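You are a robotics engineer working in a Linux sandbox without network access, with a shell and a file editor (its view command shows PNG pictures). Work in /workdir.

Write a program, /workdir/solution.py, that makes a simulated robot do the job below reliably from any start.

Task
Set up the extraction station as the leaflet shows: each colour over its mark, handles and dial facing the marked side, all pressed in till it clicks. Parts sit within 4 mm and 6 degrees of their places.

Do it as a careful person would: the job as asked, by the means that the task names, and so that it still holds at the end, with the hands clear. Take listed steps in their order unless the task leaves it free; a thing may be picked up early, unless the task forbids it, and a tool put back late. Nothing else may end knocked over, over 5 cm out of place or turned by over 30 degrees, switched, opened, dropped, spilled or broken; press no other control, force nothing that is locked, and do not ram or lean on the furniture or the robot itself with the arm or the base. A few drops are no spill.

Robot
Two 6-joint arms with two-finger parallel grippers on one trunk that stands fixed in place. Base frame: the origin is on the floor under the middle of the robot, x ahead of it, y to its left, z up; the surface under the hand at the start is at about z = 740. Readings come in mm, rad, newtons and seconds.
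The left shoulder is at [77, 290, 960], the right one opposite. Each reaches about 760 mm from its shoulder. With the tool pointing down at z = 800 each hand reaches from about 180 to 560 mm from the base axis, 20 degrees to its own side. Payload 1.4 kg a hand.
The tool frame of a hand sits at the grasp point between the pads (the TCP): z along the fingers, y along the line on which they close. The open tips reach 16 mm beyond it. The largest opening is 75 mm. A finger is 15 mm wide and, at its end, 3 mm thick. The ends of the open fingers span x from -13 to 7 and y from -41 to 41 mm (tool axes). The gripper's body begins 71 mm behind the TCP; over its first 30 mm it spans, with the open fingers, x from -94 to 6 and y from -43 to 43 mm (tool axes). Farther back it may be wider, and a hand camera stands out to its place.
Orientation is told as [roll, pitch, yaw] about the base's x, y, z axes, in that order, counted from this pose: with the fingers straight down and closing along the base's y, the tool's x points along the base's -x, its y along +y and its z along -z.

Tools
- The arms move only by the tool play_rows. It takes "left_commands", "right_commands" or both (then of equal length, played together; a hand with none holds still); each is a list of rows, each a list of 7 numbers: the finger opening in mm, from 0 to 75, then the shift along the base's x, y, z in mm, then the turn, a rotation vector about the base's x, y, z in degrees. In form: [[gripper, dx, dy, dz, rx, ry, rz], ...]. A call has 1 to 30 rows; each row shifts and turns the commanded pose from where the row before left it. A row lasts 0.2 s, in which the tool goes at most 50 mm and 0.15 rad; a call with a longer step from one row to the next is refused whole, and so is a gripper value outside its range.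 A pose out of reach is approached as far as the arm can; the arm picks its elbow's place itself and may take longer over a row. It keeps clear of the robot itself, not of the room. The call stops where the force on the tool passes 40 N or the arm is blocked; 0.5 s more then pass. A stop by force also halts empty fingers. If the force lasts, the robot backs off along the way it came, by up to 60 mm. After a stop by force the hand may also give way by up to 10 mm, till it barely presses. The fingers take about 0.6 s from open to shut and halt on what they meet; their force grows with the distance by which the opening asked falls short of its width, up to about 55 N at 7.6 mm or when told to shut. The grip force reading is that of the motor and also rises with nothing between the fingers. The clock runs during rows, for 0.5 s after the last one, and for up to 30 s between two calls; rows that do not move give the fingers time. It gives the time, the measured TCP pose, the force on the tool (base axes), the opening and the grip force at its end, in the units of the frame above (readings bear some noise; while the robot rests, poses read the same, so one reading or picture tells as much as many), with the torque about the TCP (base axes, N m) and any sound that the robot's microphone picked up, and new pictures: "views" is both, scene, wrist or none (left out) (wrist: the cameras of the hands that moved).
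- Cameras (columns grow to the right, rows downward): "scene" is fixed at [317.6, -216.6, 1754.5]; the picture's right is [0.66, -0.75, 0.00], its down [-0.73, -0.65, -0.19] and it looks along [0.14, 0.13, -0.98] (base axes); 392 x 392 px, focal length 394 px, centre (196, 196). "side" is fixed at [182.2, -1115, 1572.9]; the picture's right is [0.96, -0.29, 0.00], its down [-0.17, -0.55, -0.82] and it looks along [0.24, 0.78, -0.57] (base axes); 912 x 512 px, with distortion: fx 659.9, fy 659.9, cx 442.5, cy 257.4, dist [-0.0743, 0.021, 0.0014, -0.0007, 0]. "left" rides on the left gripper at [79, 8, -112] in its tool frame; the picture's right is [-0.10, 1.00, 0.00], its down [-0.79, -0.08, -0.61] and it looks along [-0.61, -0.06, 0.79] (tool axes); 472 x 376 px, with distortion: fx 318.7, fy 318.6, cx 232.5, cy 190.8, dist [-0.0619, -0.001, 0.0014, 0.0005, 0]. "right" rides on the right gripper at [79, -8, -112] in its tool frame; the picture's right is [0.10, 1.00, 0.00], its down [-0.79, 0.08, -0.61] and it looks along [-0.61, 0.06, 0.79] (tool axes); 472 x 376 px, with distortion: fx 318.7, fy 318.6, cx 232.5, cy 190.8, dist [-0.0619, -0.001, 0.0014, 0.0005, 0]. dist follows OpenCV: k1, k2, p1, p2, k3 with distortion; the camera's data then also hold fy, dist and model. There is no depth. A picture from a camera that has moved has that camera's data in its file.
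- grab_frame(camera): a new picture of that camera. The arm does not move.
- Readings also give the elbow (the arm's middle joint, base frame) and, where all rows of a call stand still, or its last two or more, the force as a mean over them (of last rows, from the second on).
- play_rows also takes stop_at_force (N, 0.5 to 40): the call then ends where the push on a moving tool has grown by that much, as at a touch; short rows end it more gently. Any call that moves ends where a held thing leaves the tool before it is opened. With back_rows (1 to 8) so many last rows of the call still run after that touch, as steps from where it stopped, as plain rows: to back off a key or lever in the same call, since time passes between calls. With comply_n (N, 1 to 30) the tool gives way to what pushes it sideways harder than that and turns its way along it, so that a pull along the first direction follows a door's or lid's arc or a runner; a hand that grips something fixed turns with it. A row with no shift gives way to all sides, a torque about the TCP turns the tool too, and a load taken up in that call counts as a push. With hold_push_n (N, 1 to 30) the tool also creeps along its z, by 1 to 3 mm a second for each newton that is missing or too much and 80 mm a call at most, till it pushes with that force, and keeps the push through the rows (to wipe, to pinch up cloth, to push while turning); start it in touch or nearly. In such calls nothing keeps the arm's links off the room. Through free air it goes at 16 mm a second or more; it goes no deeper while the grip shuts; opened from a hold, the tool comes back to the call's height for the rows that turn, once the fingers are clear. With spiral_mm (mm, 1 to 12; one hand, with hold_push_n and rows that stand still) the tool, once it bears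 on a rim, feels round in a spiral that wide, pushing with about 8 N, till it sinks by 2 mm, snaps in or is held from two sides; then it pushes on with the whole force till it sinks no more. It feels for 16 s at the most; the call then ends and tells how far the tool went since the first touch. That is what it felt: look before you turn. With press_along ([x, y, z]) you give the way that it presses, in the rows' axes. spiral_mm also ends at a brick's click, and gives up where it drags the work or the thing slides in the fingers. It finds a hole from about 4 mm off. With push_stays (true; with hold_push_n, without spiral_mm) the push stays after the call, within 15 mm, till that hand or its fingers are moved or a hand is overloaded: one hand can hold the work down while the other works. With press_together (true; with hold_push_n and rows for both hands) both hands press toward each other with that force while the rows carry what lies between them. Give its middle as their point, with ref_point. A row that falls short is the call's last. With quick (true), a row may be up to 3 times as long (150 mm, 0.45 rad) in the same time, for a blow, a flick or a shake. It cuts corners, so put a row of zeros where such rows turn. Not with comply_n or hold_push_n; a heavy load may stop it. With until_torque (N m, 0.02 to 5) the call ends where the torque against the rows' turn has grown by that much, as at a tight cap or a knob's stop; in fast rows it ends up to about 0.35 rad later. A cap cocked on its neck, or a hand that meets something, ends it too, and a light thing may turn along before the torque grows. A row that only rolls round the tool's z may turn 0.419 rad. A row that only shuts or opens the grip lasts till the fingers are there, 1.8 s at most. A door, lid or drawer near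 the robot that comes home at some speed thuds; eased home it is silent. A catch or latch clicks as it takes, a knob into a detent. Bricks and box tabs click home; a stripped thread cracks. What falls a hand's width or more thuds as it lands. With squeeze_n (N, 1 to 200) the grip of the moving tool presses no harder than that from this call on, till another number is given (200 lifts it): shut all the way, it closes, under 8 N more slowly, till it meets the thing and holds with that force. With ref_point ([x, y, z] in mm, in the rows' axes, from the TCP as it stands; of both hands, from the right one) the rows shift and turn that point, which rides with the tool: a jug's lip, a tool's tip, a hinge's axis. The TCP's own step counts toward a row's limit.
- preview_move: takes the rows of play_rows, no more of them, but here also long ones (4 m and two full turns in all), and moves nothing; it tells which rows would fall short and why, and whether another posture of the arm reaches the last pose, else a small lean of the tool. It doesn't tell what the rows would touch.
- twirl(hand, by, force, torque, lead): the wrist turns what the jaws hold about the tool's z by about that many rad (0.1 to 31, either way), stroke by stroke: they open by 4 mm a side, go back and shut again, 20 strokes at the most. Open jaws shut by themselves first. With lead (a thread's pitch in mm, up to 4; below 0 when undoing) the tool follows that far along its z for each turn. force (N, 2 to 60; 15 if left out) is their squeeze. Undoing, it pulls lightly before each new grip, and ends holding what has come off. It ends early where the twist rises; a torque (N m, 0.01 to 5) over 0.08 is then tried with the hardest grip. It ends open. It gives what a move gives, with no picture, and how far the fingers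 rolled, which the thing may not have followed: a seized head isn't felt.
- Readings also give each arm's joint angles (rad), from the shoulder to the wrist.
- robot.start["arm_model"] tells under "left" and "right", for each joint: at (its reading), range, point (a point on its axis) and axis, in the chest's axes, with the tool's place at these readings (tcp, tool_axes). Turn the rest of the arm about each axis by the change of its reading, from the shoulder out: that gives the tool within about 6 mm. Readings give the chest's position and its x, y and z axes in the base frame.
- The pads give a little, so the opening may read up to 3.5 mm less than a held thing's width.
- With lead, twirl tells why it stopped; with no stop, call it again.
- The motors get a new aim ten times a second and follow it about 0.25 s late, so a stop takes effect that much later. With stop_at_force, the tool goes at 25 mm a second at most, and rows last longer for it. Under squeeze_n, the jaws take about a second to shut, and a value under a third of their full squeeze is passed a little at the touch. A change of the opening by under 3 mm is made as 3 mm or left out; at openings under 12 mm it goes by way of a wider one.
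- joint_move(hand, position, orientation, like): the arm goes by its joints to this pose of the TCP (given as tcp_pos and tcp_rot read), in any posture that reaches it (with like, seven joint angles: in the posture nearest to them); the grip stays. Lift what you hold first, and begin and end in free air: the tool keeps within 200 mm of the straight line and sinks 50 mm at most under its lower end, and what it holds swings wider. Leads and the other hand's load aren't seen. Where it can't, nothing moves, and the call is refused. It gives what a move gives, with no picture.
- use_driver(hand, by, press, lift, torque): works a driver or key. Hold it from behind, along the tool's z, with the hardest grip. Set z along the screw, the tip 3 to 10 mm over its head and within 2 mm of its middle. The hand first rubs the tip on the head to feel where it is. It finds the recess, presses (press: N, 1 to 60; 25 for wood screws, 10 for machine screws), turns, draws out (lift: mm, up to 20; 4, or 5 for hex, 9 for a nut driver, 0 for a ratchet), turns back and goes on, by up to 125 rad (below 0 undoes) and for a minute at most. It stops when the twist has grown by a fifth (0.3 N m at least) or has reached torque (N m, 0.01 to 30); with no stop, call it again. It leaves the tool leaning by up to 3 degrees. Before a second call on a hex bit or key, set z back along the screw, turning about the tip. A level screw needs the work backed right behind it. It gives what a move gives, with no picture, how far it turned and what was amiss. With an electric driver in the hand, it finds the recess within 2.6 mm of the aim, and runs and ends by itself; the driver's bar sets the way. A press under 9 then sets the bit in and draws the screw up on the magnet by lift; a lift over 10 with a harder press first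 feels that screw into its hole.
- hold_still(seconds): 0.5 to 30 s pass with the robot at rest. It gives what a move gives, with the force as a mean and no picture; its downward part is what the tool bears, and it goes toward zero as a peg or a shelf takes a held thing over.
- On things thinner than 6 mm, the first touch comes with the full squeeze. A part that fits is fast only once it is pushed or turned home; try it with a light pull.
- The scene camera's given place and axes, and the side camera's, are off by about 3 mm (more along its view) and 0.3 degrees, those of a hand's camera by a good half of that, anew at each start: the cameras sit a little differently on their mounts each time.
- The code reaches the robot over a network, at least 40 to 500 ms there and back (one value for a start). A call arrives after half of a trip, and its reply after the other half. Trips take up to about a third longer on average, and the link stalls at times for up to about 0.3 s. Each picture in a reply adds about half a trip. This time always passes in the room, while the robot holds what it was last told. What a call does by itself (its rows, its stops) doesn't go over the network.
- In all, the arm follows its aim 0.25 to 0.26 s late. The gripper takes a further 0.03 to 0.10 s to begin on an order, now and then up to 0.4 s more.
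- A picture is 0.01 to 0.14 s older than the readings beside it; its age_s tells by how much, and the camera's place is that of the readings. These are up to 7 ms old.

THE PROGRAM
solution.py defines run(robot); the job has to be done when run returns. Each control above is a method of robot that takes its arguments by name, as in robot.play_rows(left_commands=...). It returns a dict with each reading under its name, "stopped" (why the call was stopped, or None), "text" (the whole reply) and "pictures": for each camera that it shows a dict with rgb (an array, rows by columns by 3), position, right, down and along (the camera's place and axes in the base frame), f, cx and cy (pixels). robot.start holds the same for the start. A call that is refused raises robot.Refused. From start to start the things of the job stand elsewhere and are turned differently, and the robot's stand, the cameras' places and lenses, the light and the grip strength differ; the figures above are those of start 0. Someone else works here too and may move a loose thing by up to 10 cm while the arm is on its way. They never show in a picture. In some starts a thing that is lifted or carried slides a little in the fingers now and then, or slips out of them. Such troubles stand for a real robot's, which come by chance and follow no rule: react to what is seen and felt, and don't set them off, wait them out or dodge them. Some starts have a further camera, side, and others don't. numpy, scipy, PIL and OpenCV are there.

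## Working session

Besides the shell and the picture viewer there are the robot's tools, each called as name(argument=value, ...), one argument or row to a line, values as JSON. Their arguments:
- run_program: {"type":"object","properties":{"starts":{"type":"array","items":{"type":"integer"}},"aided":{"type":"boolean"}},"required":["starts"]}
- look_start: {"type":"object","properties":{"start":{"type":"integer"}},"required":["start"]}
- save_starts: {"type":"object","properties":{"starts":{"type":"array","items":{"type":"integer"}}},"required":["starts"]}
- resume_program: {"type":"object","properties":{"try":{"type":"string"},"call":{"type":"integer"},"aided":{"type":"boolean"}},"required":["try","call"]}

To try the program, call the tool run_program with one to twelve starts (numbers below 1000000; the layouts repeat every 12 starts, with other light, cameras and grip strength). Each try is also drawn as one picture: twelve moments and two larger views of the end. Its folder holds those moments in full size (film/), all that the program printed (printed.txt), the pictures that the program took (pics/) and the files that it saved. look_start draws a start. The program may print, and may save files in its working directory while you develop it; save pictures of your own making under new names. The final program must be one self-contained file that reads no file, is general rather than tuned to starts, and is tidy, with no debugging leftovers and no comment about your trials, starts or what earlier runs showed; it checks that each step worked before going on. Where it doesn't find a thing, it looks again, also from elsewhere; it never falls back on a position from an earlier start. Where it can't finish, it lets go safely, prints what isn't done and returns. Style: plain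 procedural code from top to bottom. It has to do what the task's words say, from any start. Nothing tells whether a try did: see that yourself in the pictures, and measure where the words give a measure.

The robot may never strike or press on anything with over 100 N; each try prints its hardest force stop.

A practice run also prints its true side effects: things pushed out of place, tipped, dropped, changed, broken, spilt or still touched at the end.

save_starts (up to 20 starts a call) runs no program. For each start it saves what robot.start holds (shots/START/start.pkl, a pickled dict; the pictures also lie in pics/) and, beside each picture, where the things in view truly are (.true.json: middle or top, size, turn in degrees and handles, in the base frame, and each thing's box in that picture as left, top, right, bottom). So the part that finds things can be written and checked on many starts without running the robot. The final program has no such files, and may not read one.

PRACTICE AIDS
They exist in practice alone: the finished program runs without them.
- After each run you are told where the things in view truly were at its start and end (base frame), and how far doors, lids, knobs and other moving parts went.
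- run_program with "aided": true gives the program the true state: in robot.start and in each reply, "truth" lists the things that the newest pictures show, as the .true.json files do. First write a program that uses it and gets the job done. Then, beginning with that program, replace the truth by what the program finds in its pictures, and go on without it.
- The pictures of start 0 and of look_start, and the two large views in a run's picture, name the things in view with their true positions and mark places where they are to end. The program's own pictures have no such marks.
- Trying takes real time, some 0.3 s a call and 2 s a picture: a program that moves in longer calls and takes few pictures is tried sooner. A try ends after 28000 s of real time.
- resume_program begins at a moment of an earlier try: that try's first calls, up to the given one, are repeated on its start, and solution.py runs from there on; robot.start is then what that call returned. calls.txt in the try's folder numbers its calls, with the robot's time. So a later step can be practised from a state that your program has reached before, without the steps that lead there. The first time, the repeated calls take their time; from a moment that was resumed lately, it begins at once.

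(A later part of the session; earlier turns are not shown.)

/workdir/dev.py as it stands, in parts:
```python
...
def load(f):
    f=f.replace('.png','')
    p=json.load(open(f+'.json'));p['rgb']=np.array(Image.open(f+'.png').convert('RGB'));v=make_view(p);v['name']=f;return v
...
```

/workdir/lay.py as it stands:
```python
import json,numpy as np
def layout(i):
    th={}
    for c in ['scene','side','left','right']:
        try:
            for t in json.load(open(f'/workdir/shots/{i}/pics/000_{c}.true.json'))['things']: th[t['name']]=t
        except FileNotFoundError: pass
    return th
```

View /workdir/v/a.png

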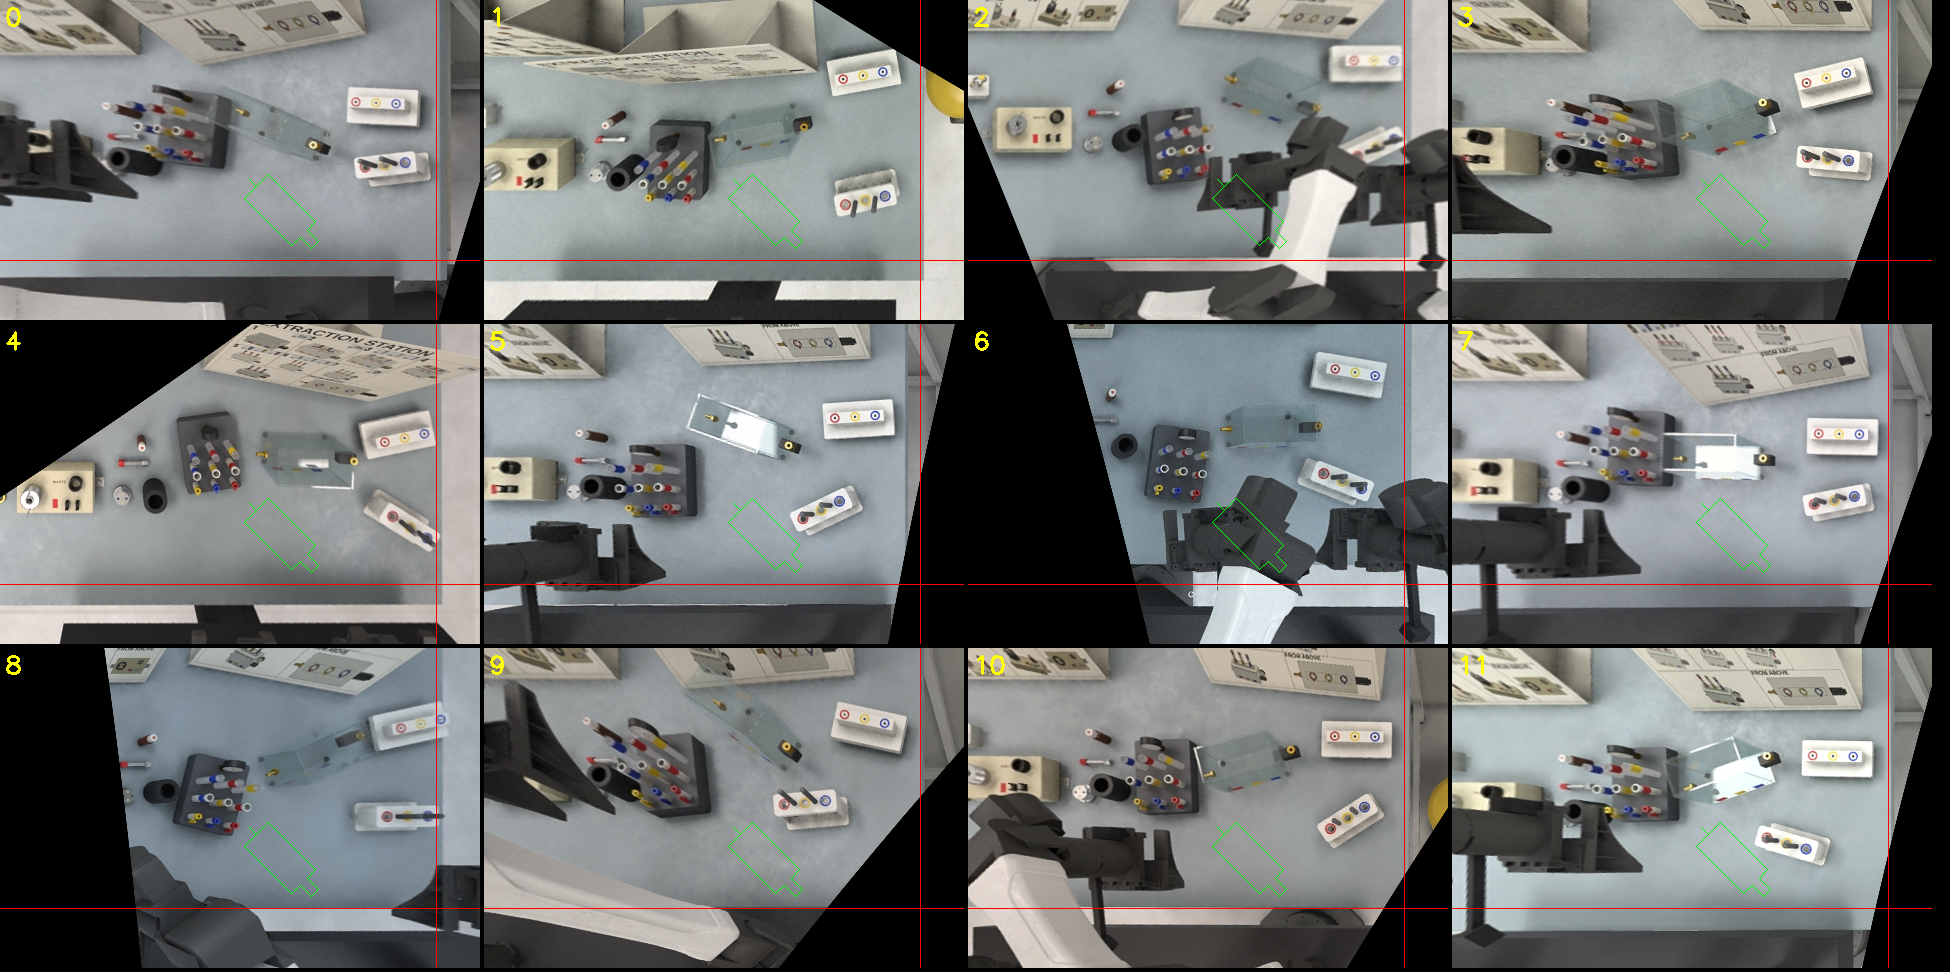

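```bash
mkdir -p /workdir/src && cd /workdir && cat > src/a_vision.py <<'E'
"""Sets up the extraction station: rack, tubes, top, stopcocks, cartridges, gauge.

Poses are 4 x 4 matrices in mm. A thing's frame has its origin under its middle, X toward the
blue end and Z up; marks, handles and dial face its -Y. An arm's readings are off by some degrees,
so each arm keeps its own map of the things and works from what its camera sees from close by.
"""
import cv2
import numpy as np
from scipy.ndimage import map_coordinates
from scipy.spatial.transform import Rotation

X, Y, Z = np.eye(3)
RED, YELLOW, BLUE, COLOUR, LIGHT, DARK, EDGE = range(7)
COLOURS = ('red', 'yellow', 'blue')
STATIONS = (-48, 0, 48)
BENCH = 740.0
inv, norm = np.linalg.inv, np.linalg.norm


# ---------------------------------------------------------------- geometry

def unit(v):
    return v / (norm(v, axis=-1, keepdims=True) + 1e-12)


def turn(v):
    return Rotation.from_rotvec(v).as_matrix()


def frame(p=(0, 0, 0), R=np.eye(3)):
    T = np.eye(4)
    T[:3, :3], T[:3, 3] = R, p
    return T


def flat(p, yaw=0.0):
    return frame(p, turn(Z * np.radians(yaw)))


def apply(T, p):
    return np.asarray(p, float) @ T[:3, :3].T + T[:3, 3]


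def heading(T):
    return np.degrees(np.arctan2(T[1, 0], T[0, 0]))


def twist(A, B):
    """The shift and the turn, in base axes, that lead from pose A to pose B."""
    return np.r_[B[:3, 3] - A[:3, 3], Rotation.from_matrix(B[:3, :3] @ A[:3, :3].T).as_rotvec()]


def twisted(T, d):
    return frame(T[:3, 3] + d[:3], turn(d[3:]) @ T[:3, :3])


def corners(lo, hi):
    return np.array([(x, y, z) for x in (lo[0], hi[0]) for y in (lo[1], hi[1]) for z in (lo[2], hi[2])], float)


# ---------------------------------------------------------------- pictures

def make_view(picture):
    rgb = picture['rgb'].astype(np.float32)
    r, g, b = np.moveaxis(rgb, 2, 0)
    hues = [r - np.maximum(g, b), np.minimum(r, g) - b, b - np.maximum(r, g)]
    light = rgb.mean(2)
    axes = np.array([picture['right'], picture['down'], picture['along']], float).T
    return dict(T=frame(picture['position'], Rotation.from_matrix(axes).as_matrix()),
                rgb=picture['rgb'],  #DBG
                f=np.array([picture['f'], picture.get('fy', picture['f'])]),
                c=np.array([picture['cx'], picture['cy']]),
                dist=np.array(picture.get('dist', np.zeros(5)), float),
                maps=np.array(hues + [np.max(hues, 0), light, -light, light]),
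                value=rgb.max(2), free=np.ones(light.shape, np.uint8))


def project(view, p):
    c = apply(inv(view['T']), p)
    z = np.maximum(c[..., 2], 1.0)
    x, y = np.clip(c[..., 0] / z, -1.3, 1.3), np.clip(c[..., 1] / z, -1.3, 1.3)
    k1, k2, p1, p2, k3 = view['dist']
    r = x * x + y * y
    s = 1 + r * (k1 + r * (k2 + r * k3))
    u = x * s + 2 * p1 * x * y + p2 * (r + 2 * x * x)
    v = y * s + 2 * p2 * x * y + p1 * (r + 2 * y * y)
    return np.stack([u, v], -1) * view['f'] + view['c']


def in_sight(view, uv):
    h, w = view['free'].shape
    u, v = np.round(uv[..., 0]).astype(int), np.round(uv[..., 1]).astype(int)
    return (u > 2) & (u < w - 3) & (v > 2) & (v < h - 3) & (view['free'][v.clip(0, h - 1), u.clip(0, w - 1)] > 0)


def covered(view, bodies, margin=3):
    """The view without what lies behind these convex bodies, each given by its corners."""
    free = view['free'].copy()
    for body in bodies:
        hull = cv2.convexHull(np.round(project(view, body)).astype(np.int32))
        cv2.fillConvexPoly(free, hull, 0)
        cv2.polylines(free, [hull], True, 0, 2 * margin)
    return dict(view, free=free)


def gripper_bodies(H, opening):
    tip = [(7.5, 0, 16), (7.5, 1.5, 16), (-6, 0, 17), (8, 6.2, -13), (8, 0, -13), (-24, 0, -13)]
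    root = tip[3:] + [(8, 23.4, -54), (8, 25, -70), (8, 0, -70), (-50, 0, -44)]
    bodies = [(np.array(part) + Y * opening / 2) * [1, side, 1] for part in (tip, root) for side in (-1, 1)]
    return [apply(H, body) for body in bodies + [corners((-20, -60, -80), (8, 60, -58))]]


# ---------------------------------------------------------------- contours
# A contour point is a row: place (3), tangent (3), the way to the side on which its channel
# reads higher (3), channel, shown. A model gives, for an eye in its frame, such rows and the
# solids that may hide them: boxes (low, high) and upright cylinders (x, y, radius, z0, z1).

def contour(p, tangent, inward, channel, shown=True):
    k = len(p)
    return np.column_stack([p, np.broadcast_to(tangent, (k, 3)), np.broadcast_to(inward, (k, 3)),
                            np.full(k, channel), np.broadcast_to(shown, k)])


def line(a, b, inward, channel, shown=True, k=8):
    a, b = np.array(a, float), np.array(b, float)
    return contour(a + np.outer((np.arange(k) + 1) / (k + 1), b - a), unit(b - a), inward, channel, shown)


def spokes(k, axis=Z):
    t = (np.arange(k) + .5) * 2 * np.pi / k
    return np.outer(np.cos(t), X) + np.outer(np.sin(t), np.cross(axis, X))


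def circle(centre, r, side, channel, k=24, axis=Z, shown=True):
    e = spokes(k, axis)
    return contour(centre + r * e, np.cross(axis, e), side * e, channel, shown)


def rim(eye, centre, r, up, channel, half=1, k=20):
    """The near (half 1) or far (half -1) arc of a circle round an upright cylinder."""
    e = spokes(k)
    return contour(centre + r * e, np.cross(Z, e), up * Z, channel, half * (e @ unit((eye - centre) * [1, 1, 0])) > .3)


def flanks(eye, foot, r, z0, z1, channel, k=6):
    """The two straight outlines of an upright cylinder."""
    d = (eye - foot) * [1, 1, 0]
    s = min(r / norm(d), .9)
    sides = [s * unit(d) + side * np.sqrt(1 - s * s) * np.cross(Z, unit(d)) for side in (-1, 1)]
    return np.vstack([line(foot + r * e + z0 * Z, foot + r * e + z1 * Z, -e, channel, k=k) for e in sides])


def outline(eye, lo, hi, channel, trim=0.0, k=10):
    """The level edges of a box that bound it as seen from the eye."""
    box, out = np.array([lo, hi], float), []
    for axis, side in ((0, -1), (0, 1), (1, -1), (1, 1)):
        a, b, inward = box[1].copy(), box[1].copy(), -side * np.eye(3)[axis]
        a[axis] = b[axis] = box[(side + 1) // 2, axis]
        a[1 - axis], b[1 - axis] = box[0, 1 - axis] + trim, box[1, 1 - axis] - trim
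        if side * (eye[axis] - a[axis]) > 0:
            a[2], b[2], inward = box[0, 2], box[0, 2], Z
        out.append(line(a, b, inward, channel, k=k))
    return np.vstack(out)


def joined(*pieces):
    """One model made of several, each given as (model, place)."""
    def model(eye):
        rows, solids = [], []
        for piece, place in pieces:
            place = np.array(place, float)
            c, s = piece(eye - place)
            rows.append(c + np.r_[place, np.zeros(8)])
            solids += [b + (place if len(b) == 2 else place[[0, 1, 0, 2, 2]] * [1, 1, 0, 1, 1]) for b in map(np.array, s)]
        return np.vstack(rows), solids
    return model


def obstacle(model):
    """A model that only hides things."""
    return lambda eye: (np.zeros((0, 11)), model(eye)[1])


def hidden(eye, p, solids):
    d = eye - p + 1e-9
    length, out = norm(d, axis=1), np.zeros(len(p), bool)
    for solid in solids:
        if len(solid) == 2:
            a, b = (solid[0] - p) / d, (solid[1] - p) / d
            t0, t1 = np.minimum(a, b).max(1), np.maximum(a, b).min(1)
        else:
            x, y, r, z0, z1 = solid
            o, dd = p[:, :2] - [x, y], (d[:, :2] ** 2).sum(1)
            mid = -(o * d[:, :2]).sum(1) / dd
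            half = np.sqrt(np.maximum(mid ** 2 - ((o ** 2).sum(1) - r * r) / dd, 0))
            a, b = (z0 - p[:, 2]) / d[:, 2], (z1 - p[:, 2]) / d[:, 2]
            t0, t1 = np.maximum(mid - half, np.minimum(a, b)), np.minimum(mid + half, np.maximum(a, b))
        out |= (t0 < 1) & ((t1 > t0) & (t0 * length > 3) | ((t1 - np.maximum(t0, 0)) * length > 6))
    return out


# ---------------------------------------------------------------- fitting

def find_edges(view, model, T, reach):
    """Looks across the model's contours, up to reach pixels, for the steps that they should show."""
    eye = apply(inv(T), view['T'][:3, 3])
    c, solids = model(eye)
    c = c[c[:, 10] > 0]
    uv = project(view, apply(T, c[:, :3]))
    along = unit(project(view, apply(T, c[:, :3] + .1 * c[:, 3:6])) - uv)
    across = along[:, ::-1] * [1, -1]
    side = ((project(view, apply(T, c[:, :3] + c[:, 6:9])) - uv) * across).sum(1)
    keep = in_sight(view, uv) & (np.abs(side) > .1) & ~hidden(eye, c[:, :3], solids)
    c, uv, along, across = c[keep], uv[keep], along[keep], (across * np.sign(side)[:, None])[keep]
    s = np.arange(-reach - 1.5, reach + 1.51, .5)
    grid = uv[:, None, None] + s[:, None, None] * across[:, None, None] + np.c_[[-1, 0, 1]] * along[:, None, None]
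    channel = np.broadcast_to(c[:, 9, None, None], grid.shape[:3])
    profile = map_coordinates(view['maps'], [channel, grid[..., 1], grid[..., 0]], order=1, mode='nearest').mean(2)
    level = map_coordinates(view['value'], [grid[:, 2:-2, 1, 1], grid[:, 2:-2, 1, 0]], order=1, mode='nearest')
    step = (profile[:, 4:] + profile[:, 3:-1] - profile[:, 1:-3] - profile[:, :-4]) / 2
    step = np.where(c[:, 9:10] == EDGE, np.abs(step), step)
    contrast, s, i = step / (level + 20), s[2:-2], np.arange(len(c))
    peak = (step[:, 1:-1] >= step[:, :-2]) & (step[:, 1:-1] > step[:, 2:]) & in_sight(view, grid[:, 3:-3, 1])
    k = np.argmax(peak * np.minimum(contrast[:, 1:-1], .25) * np.exp(-.5 * (s[1:-1] / reach) ** 2), 1) + 1
    before, at, after = step[i, k - 1], step[i, k], step[i, k + 1]
    weight = peak[i, k - 1] * np.clip((contrast[i, k] - .03) / .07, 0, 1)
    offset = np.where(weight > 0, s[k] + .25 * (before - after) / np.minimum(before - 2 * at + after, -1e-6), 0)
    return c[:, :3], uv + offset[:, None] * across, across, weight


def fit(view, model, T0, spread=(25, 25, 25, 6, 6, 15), reaches=(11, 8, 5, 3, 2, 2), pivot=(0, 0, 0)):
    """Moves the model from T0 onto the picture's edges; spread (mm, degrees) is how far off T0 may be.

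    Gives the pose, the share of the contour points in sight that were met, and their number."""
    def pose(d):
        R = turn(d[3:])
        return T0 @ frame(pivot - R @ pivot + d[:3], R)

    def miss(d):
        return ((project(view, apply(pose(d), points)) - uv) * across).sum(1)

    prior = np.diag(1 / np.r_[spread[:3], np.radians(spread[3:])] ** 2)
    d = np.zeros(6)
    for reach in reaches:
        points, uv, across, weight = find_edges(view, model, pose(d), reach)
        if weight.sum() < 6:
            return T0, 0.0, 0
        for scale in (reach / 2, reach / 3, reach / 4):
            e = miss(d)
            A = np.array([(miss(d + h) - e) / h.sum() for h in np.diag([.01] * 3 + [1e-4] * 3)]).T
            w = weight / (1 + (e / scale) ** 2) ** 2 / scale ** 2
            d = d - np.linalg.solve(A.T @ (A * w[:, None]) + prior, A.T @ (w * e) + prior @ d)
    met = weight * (np.abs(miss(d)) < 1)
    return pose(d), met.mean(), met.sum()


def search(view, spots, centre, span, count=4):
    """Upright poses round a centre at which a thing's spots (x, y, z, channel, weight) look right."""
    cell, pad = 3.0, 45
    n = int(span / cell)
    ticks = np.arange(-n - pad, n + pad + 1) * cell
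    gx, gy = np.meshgrid(centre[0] + ticks, centre[1] + ticks, indexing='ij')
    marks = np.clip((view['maps'][:LIGHT] / (view['value'] + 20) - .18) / .15, 0, 1)
    usual = np.median(view['maps'][LIGHT][view['free'] > 0])
    marks = [*marks, None, np.clip((.8 - view['maps'][LIGHT] / usual) / .15, 0, 1)]
    found = []
    for floor in (BENCH - 22, BENCH, BENCH + 22):
        layers = {}
        for z, channel in {spot[2:4] for spot in spots}:
            uv = project(view, np.dstack([gx, gy, np.full_like(gx, floor + z)])).astype(np.float32)
            layer = cv2.remap((marks[channel] * view['free']).astype(np.float32), uv[..., 0], uv[..., 1], cv2.INTER_LINEAR)
            layer = cv2.GaussianBlur(layer, (0, 0), 7 / cell)
            layers[z, channel] = layer if channel == DARK else np.sqrt(np.minimum(layer, .4) / .4)
        for yaw in range(-180, 180, 6):
            score = 0
            for x, y, z, channel, weight in spots:
                i, j = np.round(apply(flat((0, 0, 0), yaw), (x, y, 0))[:2] / cell).astype(int) + pad
                score = score + weight * layers[z, channel][i:i + 2 * n + 1, j:j + 2 * n + 1]
            for _ in range(2):
                i, j = np.unravel_index(score.argmax(), score.shape)
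                found.append((score[i, j], flat((gx[i + pad, j + pad], gy[i + pad, j + pad], floor), yaw)))
                score[max(i - 15, 0):i + 16, max(j - 15, 0):j + 16] = -9
    poses = []
    for score, T in sorted(found, key=lambda f: -f[0]):
        if score > .9 and len(poses) < count and all(
                norm(twist(T, other) * [1, 1, .3, 0, 0, 100]) > 25 for other in poses):
            poses.append(T)
    return poses
E
cat > src/b_models.py <<'E'


# ---------------------------------------------------------------- the things

PORT = np.array([113.2, 0, 50.6])


def tank_model(eye):
    c = []
    for colour, x in enumerate(STATIONS):
        x0, x1, y, z0, z1 = x - 12.1, x + 12.1, -42.2, 9.4, 22
        c += [line((x0, y, z0), (x1, y, z0), Z, colour), line((x0, y, z1), (x1, y, z1), -Z, colour),
              line((x0, y, z0), (x0, y, z1), X, colour, k=5), line((x1, y, z0), (x1, y, z1), -X, colour, k=5)]
    foot = PORT * [1, 1, 0]
    c += [rim(eye, PORT, 8.5, -1, YELLOW, -1), flanks(eye, foot, 8.5, 41.5, 50.6, YELLOW, 3),
          rim(eye, foot + 41.5 * Z, 8.5, 1, YELLOW),
          circle(PORT - 1.5 * Z, 3.3, -1, DARK, 12, shown=spokes(12) @ unit((eye - PORT) * [1, 1, 0]) < 0),
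          outline(eye, (84, -11.5, 24.2), (124.4, 11.5, 41.5), DARK, 2, 6)]
    c += [circle(np.array([x, y, .5]), 7, -1, DARK, 12) for x in (-74, 74) for y in (-33, 33)]
    a, b = np.array([-108, 0, 32.3]), np.array([-90, 0, 32.3])
    e = unit(np.cross(X, eye - a))
    c += [line(a + side * 3.6 * e, b + side * 3.6 * e, -side * e, YELLOW, k=6) for side in (-1, 1)]
    c.append(outline(eye, (-84, -42, 2), (84, 42, 92), EDGE, 2, 8))
    return np.vstack(c), [(113.2, 0, 8.5, 41.5, 47.6), ((84, -11.5, 24.2), (124.4, 11.5, 41.5))]


def rack_model(eye):
    c = [outline(eye, (-72.5, -25, 36.7), (72.5, 25, 42.2), LIGHT, 9), outline(eye, (-76.5, -34, 0), (76.5, 34, 5), LIGHT, 9)]
    for colour, x in enumerate(STATIONS):
        centre = np.array([x, 0, 42.2])
        c += [circle(centre, 13, -1, colour, 32), circle(centre, 9.2, 1, colour, 32)]
    for foot in (-24 * X, 24 * X):
        c += [flanks(eye, foot, 5.8, 44, 76, DARK), rim(eye, foot + 42.2 * Z, 5.8, 1, DARK, k=12),
              rim(eye, foot + 80 * Z, 4.6, -1, DARK, -1, k=12)]
    return np.vstack(c), [(-24, 0, 6.3, 42.2, 80), (24, 0, 6.3, 42.2, 80), ((-72.5, -25, 36.7), (72.5, 25, 42.2)),
                          ((-72, -20, 4), (-66, 20, 41)), ((66, -20, 4), (72, 20, 41))]


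def top_model(eye):
    c = [outline(eye, (-85, -43, 12), (85, 43, 20), LIGHT, 6)]
    for colour, x in enumerate(STATIONS):
        centre = np.array([x, 0, 37])
        c += [circle(centre, 11.3, -1, colour, 32), circle(centre, 7.4, 1, colour, 32), circle(centre, 3, -1, DARK, 12)]
    for side in (-1, 1):
        c += [line((-68, 13 * side, 37), (68, 13 * side, 37), -side * Y, LIGHT, side * eye[1] > 30),
              line((-79, 43 * side, 20), (79, 43 * side, 20), -side * Y, LIGHT, side * eye[1] > 90)]
    return np.vstack(c), [((-68, -13, 20), (68, 13, 37)), ((-84, -42, 13), (84, 42, 19))]


def block_model(eye):
    return outline(eye, (-66, -88, 0), (66, 88, 26), DARK, 8, 16), [((-65, -87, 1), (65, 87, 25.5))]


def band(eye, r, z0, z1, colour, k=6):
    return np.vstack([flanks(eye, 0 * Z, r, z0, z1, colour, k), rim(eye, z0 * Z, r, 1, colour)])


def tube_model(eye, colour):
    return np.vstack([band(eye, 8.1, 52.4, 70, colour), rim(eye, 70 * Z, 8.1, -1, colour),
                      flanks(eye, 0 * Z, 8.1, 14, 50, LIGHT)]), [(0, 0, 8.2, 8, 75)]


def cartridge_model(eye, colour):
    return np.vstack([band(eye, 7.8, 42.3, 57.9, colour), rim(eye, 57.9 * Z, 7.8, -1, colour),
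                      circle(66 * Z, 6.4, 1, LIGHT, 16), rim(eye, 66 * Z, 9.3, -1, LIGHT, -1),
                      flanks(eye, 0 * Z, 7.6, 22, 42, LIGHT)]), [(0, 0, 7.5, 12, 63)]


def stopcock_model(eye, colour):
    lo, hi = np.array([-2.1, -15.8, 9.4]), np.array([2.1, -10.2, 26.5])
    c = [band(eye, 6.9, 26.5, 34.7, colour, 4), rim(eye, 34.7 * Z, 6.9, -1, colour, -1), outline(eye, lo, hi, colour, .5, 3)]
    for p in corners(lo, hi)[::2]:
        out = np.sign(p - (lo + hi) / 2) * [1, 1, 0]
        facing = out * (eye - p) > 0
        c.append(line(p, p + Z * 17.1, -unit(out), colour, facing[0] != facing[1], 5))
    return np.vstack(c), [(0, 0, 6.9, 8, 33), (lo, hi)]


def gauge_model(eye, colour):
    centre = 41 * Z
    lean = spokes(32, Y) @ unit(eye - centre)
    return np.vstack([circle(centre - 7.8 * Y, 18, -1, LIGHT, 32, Y, eye[1] < -20),
                      circle(centre + 7.8 * Y, 19.8, -1, DARK, 32, Y, lean * eye[1] < -.15 * abs(eye[1])),
                      circle(centre - 7.8 * Y, 19.8, -1, DARK, 32, Y, lean * eye[1] > .15 * abs(eye[1]))]), []


PART_MODELS = dict(tube=tube_model, cartridge=cartridge_model, stopcock=stopcock_model, gauge=gauge_model)
STAND_ROWS = dict(stopcock=(-66, 18, 31), cartridge=(-22, 4, 50), tube=(22, 12, 61))  # y, foot's z, band over foot


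def part_model(kind, colour):
    return lambda eye: PART_MODELS[kind](eye, colour)


def full_stock():
    stock = [dict(kind=kind, colour=COLOUR, place=np.array([x, y, z]))
             for kind, (y, z, _) in STAND_ROWS.items() for x in (-44, 0, 44)]
    return stock + [dict(kind='gauge', colour=COLOUR, place=np.array([0, 66, 18]))]


def stand_model(stock):
    return joined((block_model, (0, 0, 0)), *[(part_model(p['kind'], p['colour']), p['place']) for p in stock])


def stand_spots(stock):
    spots = [(*p['place'][:2], p['place'][2] + STAND_ROWS[p['kind']][2], p['colour'], .5) for p in stock if p['kind'] != 'gauge']
    spots += [(x, y, 20, DARK, .25) for x in (-58, -22, 22, 58) for y in (-80, -44, 0, 44, 80)]
    return spots + [(x, y, 20, DARK, -.15) for x in (-84, 84) for y in (-60, 0, 60)] + [
        (x, y, 20, DARK, -.15) for x in (-40, 0, 40) for y in (-115, 110)]


def ring_spots(y, z):
    return [(x, y, z, colour, 1) for colour, x in enumerate(STATIONS)]
E
cat > t_search.py <<'E'
import sys,time,json,pickle,glob
exec(open('src/a_vision.py').read());exec(open('src/b_models.py').read())
from PIL import Image
from lay import layout
np.set_printoptions(precision=1,suppress=True,linewidth=200)
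R0=np.diag([-1.,1,-1])
TH={'tank':(tank_model,ring_spots(-42,16)+[(113,0,48,YELLOW,1),(-98,0,32,YELLOW,.5)],'vacuum tank'),'rack':(rack_model,ring_spots(0,42),'collecting rack'),'top':(top_model,ring_spots(0,37),'tank top'),'stand':(stand_model(full_stock()),stand_spots(full_stock()),'cartridge stand')}
def test(r,h,L,tag):
    v=make_view(r['pictures'][h]);H=frame(r[h+'_tcp_pos'],Rotation.from_euler('xyz',r[h+'_tcp_rot']).as_matrix()@R0)
    v=covered(v,gripper_bodies(H,r[h+'_width']))
    for k,(m,sp,nm) in TH.items():
        if nm not in L: continue
        t=time.time();c=search(v,sp,(500,-120),400);t1=time.time()-t
        tr=flat(L[nm]['centre'][:2]+[740],L[nm]['yaw'])
        f=[fit(v,m,T) for T in c]
        s=' | '.join('%s%.2f %3d'%('*' if norm(twist(T,tr)*[1,1,0,0,0,200])<65 else ' ',a,b) for T,a,b in f)
        vis=in_sight(v,project(v,apply(tr,[s_[:3] for s_ in sp]))).mean()
        print(tag,h,'%5s vis %.1f'%(k,vis),'%.1fs %.1fs'%(t1,time.time()-t),s)
    return v
if __name__=='__main__':
    log=pickle.load(open('runs/003_start0/log.pkl','rb'))
    for i,r in enumerate(log):
        if r['pictures'] and i%2==0: v=test(r,r['hand'],layout(0),i)
    im=v['rgb'].copy();im[v['free']==0,0]=255;Image.fromarray(im[::-1,::-1]).resize((944,752)).save('v/a.png')
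E
OMP_NUM_THREADS=1 python3 t_search.py
```

```text
0 left  tank vis 0.4 0.5s 0.7s  0.12  24 |  0.22  36 |  0.11  23 |  0.19  34
0 left  rack vis 0.0 0.2s 0.5s  0.13  38 |  0.16  38 |  0.12  30 |  0.19  46
0 left   top vis 0.0 0.2s 0.4s  0.17  46 |  0.13  34 |  0.12  32 |  0.14  36
0 left stand vis 0.9 1.1s 1.7s *0.92 489 | *0.92 489 | *0.92 489 |  0.26 113
2 left  tank vis 0.4 0.4s 0.6s  0.12  23 |  0.14  13 |  0.09  13 |  0.13  21
2 left  rack vis 0.0 0.3s 0.6s  0.10  22 |  0.09  25 |  0.09  22 |  0.06  15
2 left   top vis 0.0 0.3s 0.5s  0.07  19 |  0.11  28 |  0.08  20 |  0.11  28
2 left stand vis 0.9 1.3s 2.0s *0.91 445 |  0.34 176 |  0.30 156 |  0.46 193
4 left  tank vis 0.2 0.5s 0.7s  0.20  24 |  0.23  33 |  0.16  29 |  0.21  26
4 left  rack vis 0.0 0.2s 0.4s  0.10  27 |  0.13  32 |  0.12  12 |  0.17  31
4 left   top vis 0.0 0.2s 0.4s  0.16  41 |  0.25  52 |  0.30  59 |  0.21  47
4 left stand vis 0.8 0.7s 1.2s  0.20  50 | *0.81 322 |  0.16  50 |  0.15  45
6 left  tank vis 0.2 0.5s 0.7s  0.06  12 |  0.12  26 |  0.09  16 |  0.21  24
6 left  rack vis 0.0 0.3s 0.6s  0.03   7 |  0.02   6 |  0.10  27 |  0.08  23
6 left   top vis 0.0 0.2s 0.5s  0.06  17 |  0.06  16 |  0.05  14 |  0.07  19
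6 left stand vis 0.4 1.0s 1.6s  0.08  30 |  0.13  44 |  0.09  33 |  0.08  42
8 left  tank vis 1.0 0.4s 0.6s  0.23  44 |  0.20  38 |  0.27  32 |  0.22  33
8 left  rack vis 1.0 0.2s 0.4s  0.07  15 |  0.13  34 |  0.18  40 |  0.12  29
8 left   top vis 1.0 0.2s 0.4s  0.20  51 |  0.20  51 |  0.13  33 |  0.11  24
8 left stand vis 0.9 0.9s 1.5s *0.92 392 | *0.92 392 |  0.23  68 | *0.92 392
12 right  tank vis 1.0 0.5s 0.7s *0.83 176 |  0.15  17 |  0.24  23 |  0.21  24
12 right  rack vis 0.0 0.3s 0.4s  0.63  64 |  0.61  65 |  0.04  10 |  0.41  42
12 right   top vis 0.3 0.3s 0.5s *0.99 110 |  0.04  10 | *0.99 110 | *0.99 110
12 right stand vis 0.1 1.2s 1.8s  0.10  33 |  0.09  28 |  0.05  19 |  0.07  21
14 right  tank vis 0.8 0.4s 0.6s *0.87 126 | *0.20  32 |  0.25  43 | *0.31  50
14 right  rack vis 0.0 0.2s 0.5s  0.14  37 |  0.09  23 |  0.12  31 |  0.09  23
14 right   top vis 0.3 0.2s 0.5s  0.18  42 |  0.12  30 |  0.11  28 |  0.08  21
14 right stand vis 0.1 1.0s 1.6s  0.08  20 |  0.07  15 |  0.07  22 |  0.09  23
16 right  tank vis 0.8 0.4s 0.6s  0.20  23 |  0.21  22 |  0.37  24 |  0.13  24
16 right  rack vis 0.0 0.3s 0.5s  0.17  16 |  0.22  22 |  0.11  11 |  0.13   9
16 right   top vis 0.7 0.3s 0.4s  0.13  23 |  0.20  16 |  0.09  14 |  0.11  10
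16 right stand vis 0.1 0.9s 1.3s  0.43  23 |  0.53  20 |  0.31  17 |  0.38  28
18 right  tank vis 0.4 0.4s 0.6s  0.18  31 |  0.11  24 |  0.20  32 |  0.14  24
18 right  rack vis 1.0 0.2s 0.5s  0.43 122 |  0.45 125 | *0.99 283 | *0.99 283
18 right   top vis 1.0 0.2s 0.5s *1.00 274 |  0.25  70 | *1.00 274 |  0.15  43
18 right stand vis 0.0 0.8s 1.3s  0.14  51 |  0.05  18 |  0.06  25 |  0.06  19
20 right  tank vis 0.2 0.4s 0.6s  0.20  34 |  0.14  26 | *0.72  67 |  0.32  43
20 right  rack vis 0.7 0.2s 0.5s *0.97 248 | *0.97 246 | *0.42 109 | *0.97 246
20 right   top vis 1.0 0.2s 0.4s  0.52 141 |  0.16  41 |  0.39 109 |  0.34  90
20 right stand vis 0.0 1.0s 1.8s  0.16  43 |  0.08  41 |  0.07  33 |  0.13  50
22 right  tank vis 0.2 0.6s 0.9s  0.13  28 |  0.14  29 |  0.12  25 |  0.26  44
22 right  rack vis 1.0 0.3s 0.7s *1.00 278 |  0.40 119 |  0.42 126 | *1.00 278
22 right   top vis 1.0 0.4s 0.7s  0.26  71 |  0.49 130 |  0.40 108 | *1.00 273
22 right stand vis 0.0 1.1s 1.7s  0.10  34 |  0.09  47 |  0.06  32 |  0.12  40
24 right  tank vis 0.0 0.5s 0.8s  0.13  23 |  0.11  18 |  0.14  26 |  0.11  16
24 right  rack vis 0.0 0.3s 0.7s  0.41 117 |  0.39 111 |  0.35  99 |  0.29  81
24 right   top vis 1.0 0.3s 0.7s *1.00 278 | *0.34  91 | *1.00 278 | *0.32  91
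24 right stand vis 0.0 1.6s 2.3s  0.07  24 |  0.04  14 |  0.05  16 |  0.10  33
26 right  tank vis 0.0 0.6s 0.9s  0.12  22 |  0.12  23 |  0.15  31 |  0.13  23
26 right  rack vis 0.7 0.4s 0.7s  0.21  49 |  0.42  95 |  0.38  87 |  0.38  88
26 right   top vis 1.0 0.4s 0.7s *0.90 239 | *0.90 239 |  0.17  47 | *0.49 133
26 right stand vis 0.0 1.5s 2.2s  0.06  18 |  0.05  16 |  0.06  23 |  0.07  23
28 right  tank vis 1.0 0.6s 0.9s  0.19  38 |  0.24  50 |  0.14  25 |  0.25  52
28 right  rack vis 1.0 0.3s 0.7s *0.98 274 | *0.98 273 | *0.98 274 |  0.15  33
28 right   top vis 1.0 0.3s 0.5s  0.48 126 |  0.51 137 |  0.51 138 |  0.11  29
28 right stand vis 0.3 0.9s 1.3s  0.15  43 |  0.20  59 |  0.31  95 |  0.13  36
```

```bash
cd /workdir && cat an1.py | head -60; python3 - <<'E'
import pickle
s=pickle.load(open('/workdir/shots/0/start.pkl','rb'))
print({k:(v if k not in('pictures','truth','text') else '...') for k,v in s.items()})
E
ls runs/004_start0
```

```text
from kin import *
import re
np.set_printoptions(precision=3,suppress=True,linewidth=200)
d=pickle.load(open('shots/0/start.pkl','rb'))
L=pickle.load(open('runs/003_start0/log.pkl','rb'))
T=[l for l in open('runs/003_start0/printed.txt') if '->' in l]
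prev=d;cmd={}
for h in ['left','right']:
    cmd[h]=[np.array(d[h+'_tcp_pos']),Ro.from_euler('xyz',d[h+'_tcp_rot']).as_matrix()]
for r,l in zip(L,T):
    h=r['hand'];m=d['arm_model'][h]
    a=re.match(r'\w+ (\[.*?\]) (\S+) (\S+)',l);p=np.array(eval(a[1]));pitch=float(a[2]);yaw=float(a[3])
    Rb=Ro.from_euler('xyz',[0,-pitch,yaw],degrees=True).as_matrix()
    cmd[h][0]=cmd[h][0]+p-prev[h+'_tcp_pos']
    cmd[h][1]=Rb@Ro.from_euler('xyz',prev[h+'_tcp_rot']).as_matrix().T@cmd[h][1]
    q=np.array(r[h+'_joint angles'])
    qc,e=ik(m,cmd[h][0],cmd[h][1]@R0,q)
    _,_,Jm,_=fk(m,q)
    tau=Jm.T@np.r_[np.array(r[h+'_ft_force'])/1000,r[h+'_wrist_torque']]
    print(h[0],'dq',(q-prev[h+'_joint angles'])[J].round(2),'err',((qc-q)[J]*1000).round(0),'tau',tau.round(2))
    prev=r
{'stopped': None, 'text': '...', 'time_s': 0.0, 'left_tcp_pos': [302.1, 138.1, 990.0], 'left_tcp_rot': [-0.007, 0.001, -0.005], 'left_ft_force': [-0.5, -0.1, 0.2], 'left_wrist_torque': [0.02, 0.0, 0.03], 'left_width': 75.1, 'left_grip_force': 0.0, 'left_joint angles': [0.511, 0.216, 0.0, 1.545, 1.379, 1.564, 0.508], 'left_elbow': [127.0, 262.1, 1218.1], 'right_tcp_pos': [304.2, -136.2, 1018.6], 'right_tcp_rot': [0.009, -0.002, 0.004], 'right_ft_force': [-0.4, 0.2, -0.5], 'right_wrist_torque': [0.02, 0.01, 0.03], 'right_width': 75.1, 'right_grip_force': 0.0, 'right_joint angles': [0.515, 0.236, 0.0, 1.408, 1.494, 1.564, 0.511], 'right_elbow': [131.1, -259.9, 1216.9], 'chest position': [0.2, 0.1, 960.1], 'chest axes': [[1.0, 0.0, 0.0], [0.0, 1.0, 0.0], [0.0, 0.0, 1.0]], 'pictures': '...', 'arm_model': {'left': {'at': [0.51173, 0.21625, 0.0, 1.54514, 1.37881, 1.56416, 0.50719], 'range': [[-2.58309, 3.01942], [-1.53589, 2.05949], [0.0, 0.0], [0.03491, 3.05433], [-1.53589, 1.53589], [0.03491, 3.10669], [-2.05949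, 2.05949]], 'point': [[60.0, 300.0, -40.9], [77.4, 290.2, 0.0], [77.4, 290.2, 0.0], [126.8, 262.4, 257.8], [346.5, 139.1, 270.3], [381.0, 119.7, 196.4], [346.5, 138.8, 161.0]], 'axis': [[0.0, 0.0, -1.0], [0.4897, 0.8719, 0.0], [0.0, 0.0, 0.0], [0.4897, 0.8719, 0.0], [0.4897, 0.8719, 0.0], [0.8719, -0.4897, 0.0013], [0.0021, 0.0064, 1.0]], 'slides': [False, False, False, False, False, False, False], 'tcp': [302.2, 138.2, 30.1], 'tool_axes': [[-1.0, 0.0046, 0.0021], [0.0046, 1.0, -0.0064], [-0.0021, -0.0064, -1.0]]}, 'right': {'at': [0.51435, 0.23475, 0.0, 1.40761, 1.49313, 1.56399, 0.51051], 'range': [[-2.58309, 3.01942], [-1.53589, 2.05949], [0.0, 0.0], [0.03491, 3.05433], [-1.53589, 1.53589], [0.03491, 3.10669], [-2.05949, 2.05949]], 'point': [[60.0, -300.0, -40.9], [77.4, -290.1, 0.0], [77.4, -290.1, 0.0], [130.9, -259.9, 256.8], [347.3, -137.6, 299.1], [382.1, -117.9, 225.3], [347.8, -137.1, 189.8]], 'axis': [[0.0, 0.0, 1.0], [-0.492, 0.8706, 0.0], [0.0, 0.0, 0.0], [-0.492, 0.8706, 0.0], [-0.492, 0.8706, 0.0], [-0.8706, -0.492, -0.006], [0.0019, 0.0089, -1.0]], 'slides': [False, False, False, False, False, False, False], 'tcp': [304.1, -136.1, 58.7], 'tool_axes': [[-1.0, -0.0039, -0.0019], [-0.0039, 1.0, 0.0088], [0.0019, 0.0089, -1.0]]}}}
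calls.txt
film
film.png
log.pkl
pics
printed.txt
solution.py
```

```bash
cd /workdir && python3 an1.py; grep -n "stopped\|text" runs/005_start0/printed.txt | head; cat runs/005_start0/printed.txt | head -30
```

```text
l dq [-0.03  0.43 -0.28 -0.15  0.   -0.03] err [-5. 14. -9. -9.  4. -3.] tau [ 0.33  0.84  1.67  1.19 -0.12 -0.07]
l dq [-0.03  0.22 -0.23 -0.    0.   -0.12] err [ -4.  18. -20.   2.   3.  -5.] tau [-0.    1.11  2.61  2.25 -0.02 -0.13]
l dq [-0.04  0.31 -0.61  0.3   0.   -0.04] err [ -8.  40. -71.   5.   4. -13.] tau [ 0.45  0.94  1.41  1.55 -0.19 -0.04]
l dq [ 0.12 -0.69  1.43 -1.05  0.14  0.09] err [ -8.  10. -39.  19.   7.  -5.] tau [-0.36  0.11 -0.79 -0.69  0.08 -0.  ]
l dq [ 0.06 -0.06  0.34 -0.52  0.15  0.02] err [-12.   6. -27.  11.  -4. -11.] tau [ 0.31 -0.13 -0.76 -0.43 -0.2   0.02]
l dq [-0.07 -0.02 -0.33  0.42 -0.07 -0.04] err [-14.  17. -55.  25. -10. -17.] tau [-0.18  1.07  1.27  0.54  0.06 -0.04]
l dq [-0.08  0.29 -0.51  0.18 -0.04 -0.08] err [-11.  45. -72.  33. -13. -15.] tau [-0.28  0.76  1.77  1.28  0.12 -0.02]
l dq [-0.18 -0.02 -0.    0.3  -0.41 -1.06] err [ -7.  32. -70.  34.  -5.  -8.] tau [0.11 0.7  1.6  1.17 0.01 0.17]
l dq [-0.14 -0.01  0.09 -0.02 -0.26 -0.46] err [ -6.  21. -54.  32.  -6. -13.] tau [ 0.14 -0.09 -0.94 -0.8   0.02 -0.1 ]
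l dq [ 0.14  0.15 -0.49  0.5   0.48  0.78] err [   1.   67. -113.   56.   15.    2.] tau [-0.46  1.04  1.9   1.52  0.07  0.07]
l dq [-0.36 -0.64  0.6   0.06  0.02  0.35] err [  2.  21. -41.  20.   8.   8.] tau [ 0.34 -0.44 -1.25 -0.78 -0.15 -0.02]
r dq [-0.12  0.6  -0.53 -0.07  0.   -0.11] err [ -3.  18. -22.  13.   4.  -5.] tau [ 0.16  0.96  1.98  1.75  0.03 -0.13]
r dq [-0.11  0.23 -0.27  0.05  0.    0.29] err [ -2.  25. -33.  16.   3.  10.] tau [ 0.28  1.08  1.98  2.03  0.03 -0.28]
r dq [ 0.2  -0.45  1.02 -0.78  0.27  0.19] err [ 5. -5. -1. -6.  8.  9.] tau [ 0.23  0.07 -0.67 -0.58 -0.14  0.05]
r dq [ 0.11 -0.07  0.29 -0.37  0.24  0.05] err [  5.  -9.   6. -11.  12.   2.] tau [ 0.37 -0.48 -1.78 -1.12 -0.17  0.14]
r dq [-0.32 -0.22 -0.08  0.3  -0.41 -0.66] err [-4. -9. -8.  6. -1. -3.] tau [ 0.68  0.43 -0.5  -0.67 -0.29  0.18]
r dq [-0.15  0.27 -0.34  0.22 -0.13 -0.48] err [ -6.  15. -15.  10. -10.  -6.] tau [-0.31  0.97  2.26  1.55  0.13  0.05]
r dq [-0.06 -0.05  0.1  -0.04 -0.25 -0.73] err [ -4. -13.   5.   3.  -3. -10.] tau [-0.12 -0.37 -1.32 -1.01  0.07 -0.12]
r dq [-0.32 -0.06 -0.1   0.33  0.28  0.68] err [ -6.   5. -13.  12.   3.  10.] tau [ 0.23  0.44  1.12  0.76 -0.12  0.01]
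r dq [ 0.01  0.13  0.   -0.11  0.   -0.04] err [  6.  15. -14.  -5.   4.  -9.] tau [-0.11  0.27  1.24  1.06 -0.01  0.07]
r dq [-0.08 -0.38  0.71 -0.73 -0.17 -0.09] err [ -9. -11.   3.  -6.  -8. -11.] tau [-0.17 -0.33 -1.32 -0.82  0.14 -0.07]
r dq [-0.1  -0.03  0.35 -0.58 -0.17 -0.01] err [ -8.   5.  10.  -8.  -9. -11.] tau [ 0.15 -0.78 -0.98 -0.45 -0.09  0.04]
r dq [ 0.12 -0.02 -0.63  0.96  0.21  0.12] err [  7.  16. -17.  11.  13.   8.] tau [-0.63  0.45  1.59  1.09  0.27 -0.03]
r dq [ 0.16  0.79 -1.16  0.54  0.1   0.14] err [ 3.  8.  3. -1.  6. 10.] tau [-0.24  1.17  2.3   2.15  0.08  0.01]
r dq [ 0.   -0.05  0.29 -0.38 -0.02  0.01] err [  1. -16.   4.  -2.  -7.   7.] tau [-0.63 -0.86 -2.34 -2.05  0.26 -0.12]
r dq [ 0.13 -0.03 -0.22  0.48  0.21  1.33] err [ 4.  1. 18. -8.  3.  8.] tau [ 0.17  1.56  2.48  2.04 -0.06 -0.35]
r dq [ 0.18  0.21  0.02 -0.15  0.43  0.36] err [ 3. 12. -5.  1.  8.  7.] tau [-0.87  0.77  1.89  1.81  0.13 -0.35]
r dq [-0.17 -0.18 -0.05  0.19 -0.42 -0.35] err [ -5. -19.  -4.   4. -12. -11.] tau [-0.07  0.97  0.82  0.34  0.07 -0.04]
r dq [-0.09 -0.74  0.68  0.11 -0.2  -1.3 ] err [ -2. -13.   7.   6.  -8.  -8.] tau [ 0.25 -0.29 -1.06 -0.76 -0.13  0.05]
[499.0, -139.3, 806.7] [5.4, 2.1, -1.3] None [([514.0, -146.0, 786.0], -114.0, 0)]
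[495.9, -140.1, 812.9] [6.9, 1.2, 0.0] None [([514.0, -146.0, 786.0], -114.0, 0)]
[478.2, -135.5, 815.2] [6.5, 1.1, 0.5] None [([506.0, -142.0, 792.0], -114.0, 10)]
[452.7, -135.4, 813.0] [4.9, 2.4, -0.2] None [([493.0, -137.0, 798.0], -114.0, 24)]
[426.3, -138.1, 810.5] [2.5, 0.1, -0.2] None [([476.0, -129.0, 801.0], -114.0, 42)]
[402.1, -136.4, 809.6] [3.4, 2.4, 0.3] None [([463.0, -123.0, 800.0], -114.0, 55)]
[373.2, -139.2, 805.6] [2.8, 1.7, -1.8] None [([450.0, -121.0, 782.0], -105.0, 90)]
[356.3, -138.9, 807.0] [4.0, 1.0, -1.5] None [([450.0, -121.0, 782.0], -105.0, 90)]
```

```bash
cd /workdir && cat an2.py; tail -45 runs/004_start0/solution.py
```

```text
from kin import *
import sys
np.set_printoptions(precision=3,suppress=True,linewidth=200)
d=pickle.load(open('shots/0/start.pkl','rb'))
L=pickle.load(open(sys.argv[1]+'/log.pkl','rb'))
m=d['arm_model']['right']
q0,_=ik(m,L[0][2],L[0][3])
print(q0, (np.array(L[0][4]['right_joint angles'])-q0)*1000)
for j in J:
    print(j,' '.join('%d:%d'%(t[2]*1000,round(1000*(r['right_joint angles'][j]-q0[j]))) for h,t,p,R,r in L if t and t[0]=="j" and t[1]==j))
    o=[]
    for h,t,p,R,r in L:
        if t and t[0]=='j' and t[1]==j:
            _,_,Jm,_=fk(m,r['right_joint angles'])
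            tau=Jm.T@np.r_[np.array(r[h+'_ft_force'])/1000,r[h+'_wrist_torque']]
            o.append(tau[J.index(j)])
    print('   ',np.round(o,2))
    P=R@np.array(m['tcp'])+t+chest
    Jm=np.array([np.r_[np.cross(a,P-p),a] for a,p in zip(ax,pt)]).T
    return P,R@A,Jm,np.array(pt)
def ik(m,P,R,q0=None):
    q=np.array(m['at'] if q0 is None else q0,float);rg=np.array(m['range'])
    for i in range(60):
        p,r,Jm,_=fk(m,q)
        e=np.r_[P-p,200*Ro.from_matrix(R@r.T).as_rotvec()]
        if np.linalg.norm(e)<0.05:break
        Jm=Jm.copy();Jm[3:]*=200
        dq=np.linalg.solve(Jm.T@Jm+100*np.eye(6),Jm.T@e)
        dq*=min(1,0.3/np.abs(dq).max())
        q[J]+=dq;q=np.clip(q,rg[:,0],rg[:,1])
    return q,np.linalg.norm(e)
def tool(pitch,yaw,roll=0): return Ro.from_euler('xyz',[roll,-pitch,yaw],degrees=True).as_matrix()@R0
def run(robot):
    S={'r':robot.start}; log=[]; M=robot.start['arm_model']; cmd={}
    def jm(h,p,R):
        r=robot.joint_move(hand=h,position=list(map(float,p)),orientation=list(map(float,Ro.from_matrix(R@R0).as_euler('xyz'))))
        S['r']=r;cmd[h]=[np.array(p,float),R]; log.append((h,'jm',cmd[h][0].copy(),R.copy(),r)); return r
    def to(h,p,R,g=75,tag='',step=30,**kw):
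        d=np.array(p)-cmd[h][0];w=Ro.from_matrix(R@cmd[h][1].T).as_rotvec()
        n=int(max(1,np.ceil(np.linalg.norm(d)/step),np.ceil(np.linalg.norm(w)/0.11)))
        rows=[[g,*(d/n),*np.degrees(w/n)]]*n
        r=robot.play_rows(**{h+'_commands':[list(map(float,x)) for x in rows]},**kw)
        S['r']=r;cmd[h]=[np.array(p,float),R]; log.append((h,tag,cmd[h][0].copy(),R.copy(),{k:v for k,v in r.items() if k!='pictures'})); return r
    h='right';m=M[h]
    for p,R in [([450,-150,900],tool(20,0))]:
        jm(h,p,R)
        q0,_=ik(m,np.array(p,float),R)
        for j in J:
            for a in [0.04,0.035,0.03,0.025,0.02,0.015,0.01,0.005,0,-0.005,-0.01,-0.02,-0.04,-0.03,-0.02,-0.01,-0.005,0,0.005,0.01,0.02,0]:
                q=q0.copy();q[j]+=a
                P,Rr,_,_=fk(m,q)
                to(h,P,Rr,tag=('j',j,a))
    r=robot.hold_still(seconds=3);print(r['text'])
    to(h,[525,-137,880],tool(15,-24),g=0)
    to(h,[525,-137,795],tool(15,-24),g=0,step=10)
    for k in range(8):
        r=to(h,[525-20*(k+1),-137,795],tool(15,-24),g=0,step=5,tag='drag')
        print(r['right_tcp_pos'],r['right_ft_force'],r['stopped'])
        if r['stopped']: break
    to(h,cmd[h][0]+[20,0,0],tool(15,-24),g=0,step=10)
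    to(h,cmd[h][0]+[0,0,150],tool(15,-24),g=0,step=10,views='both')
    pickle.dump(log,open('log.pkl','wb'))
```

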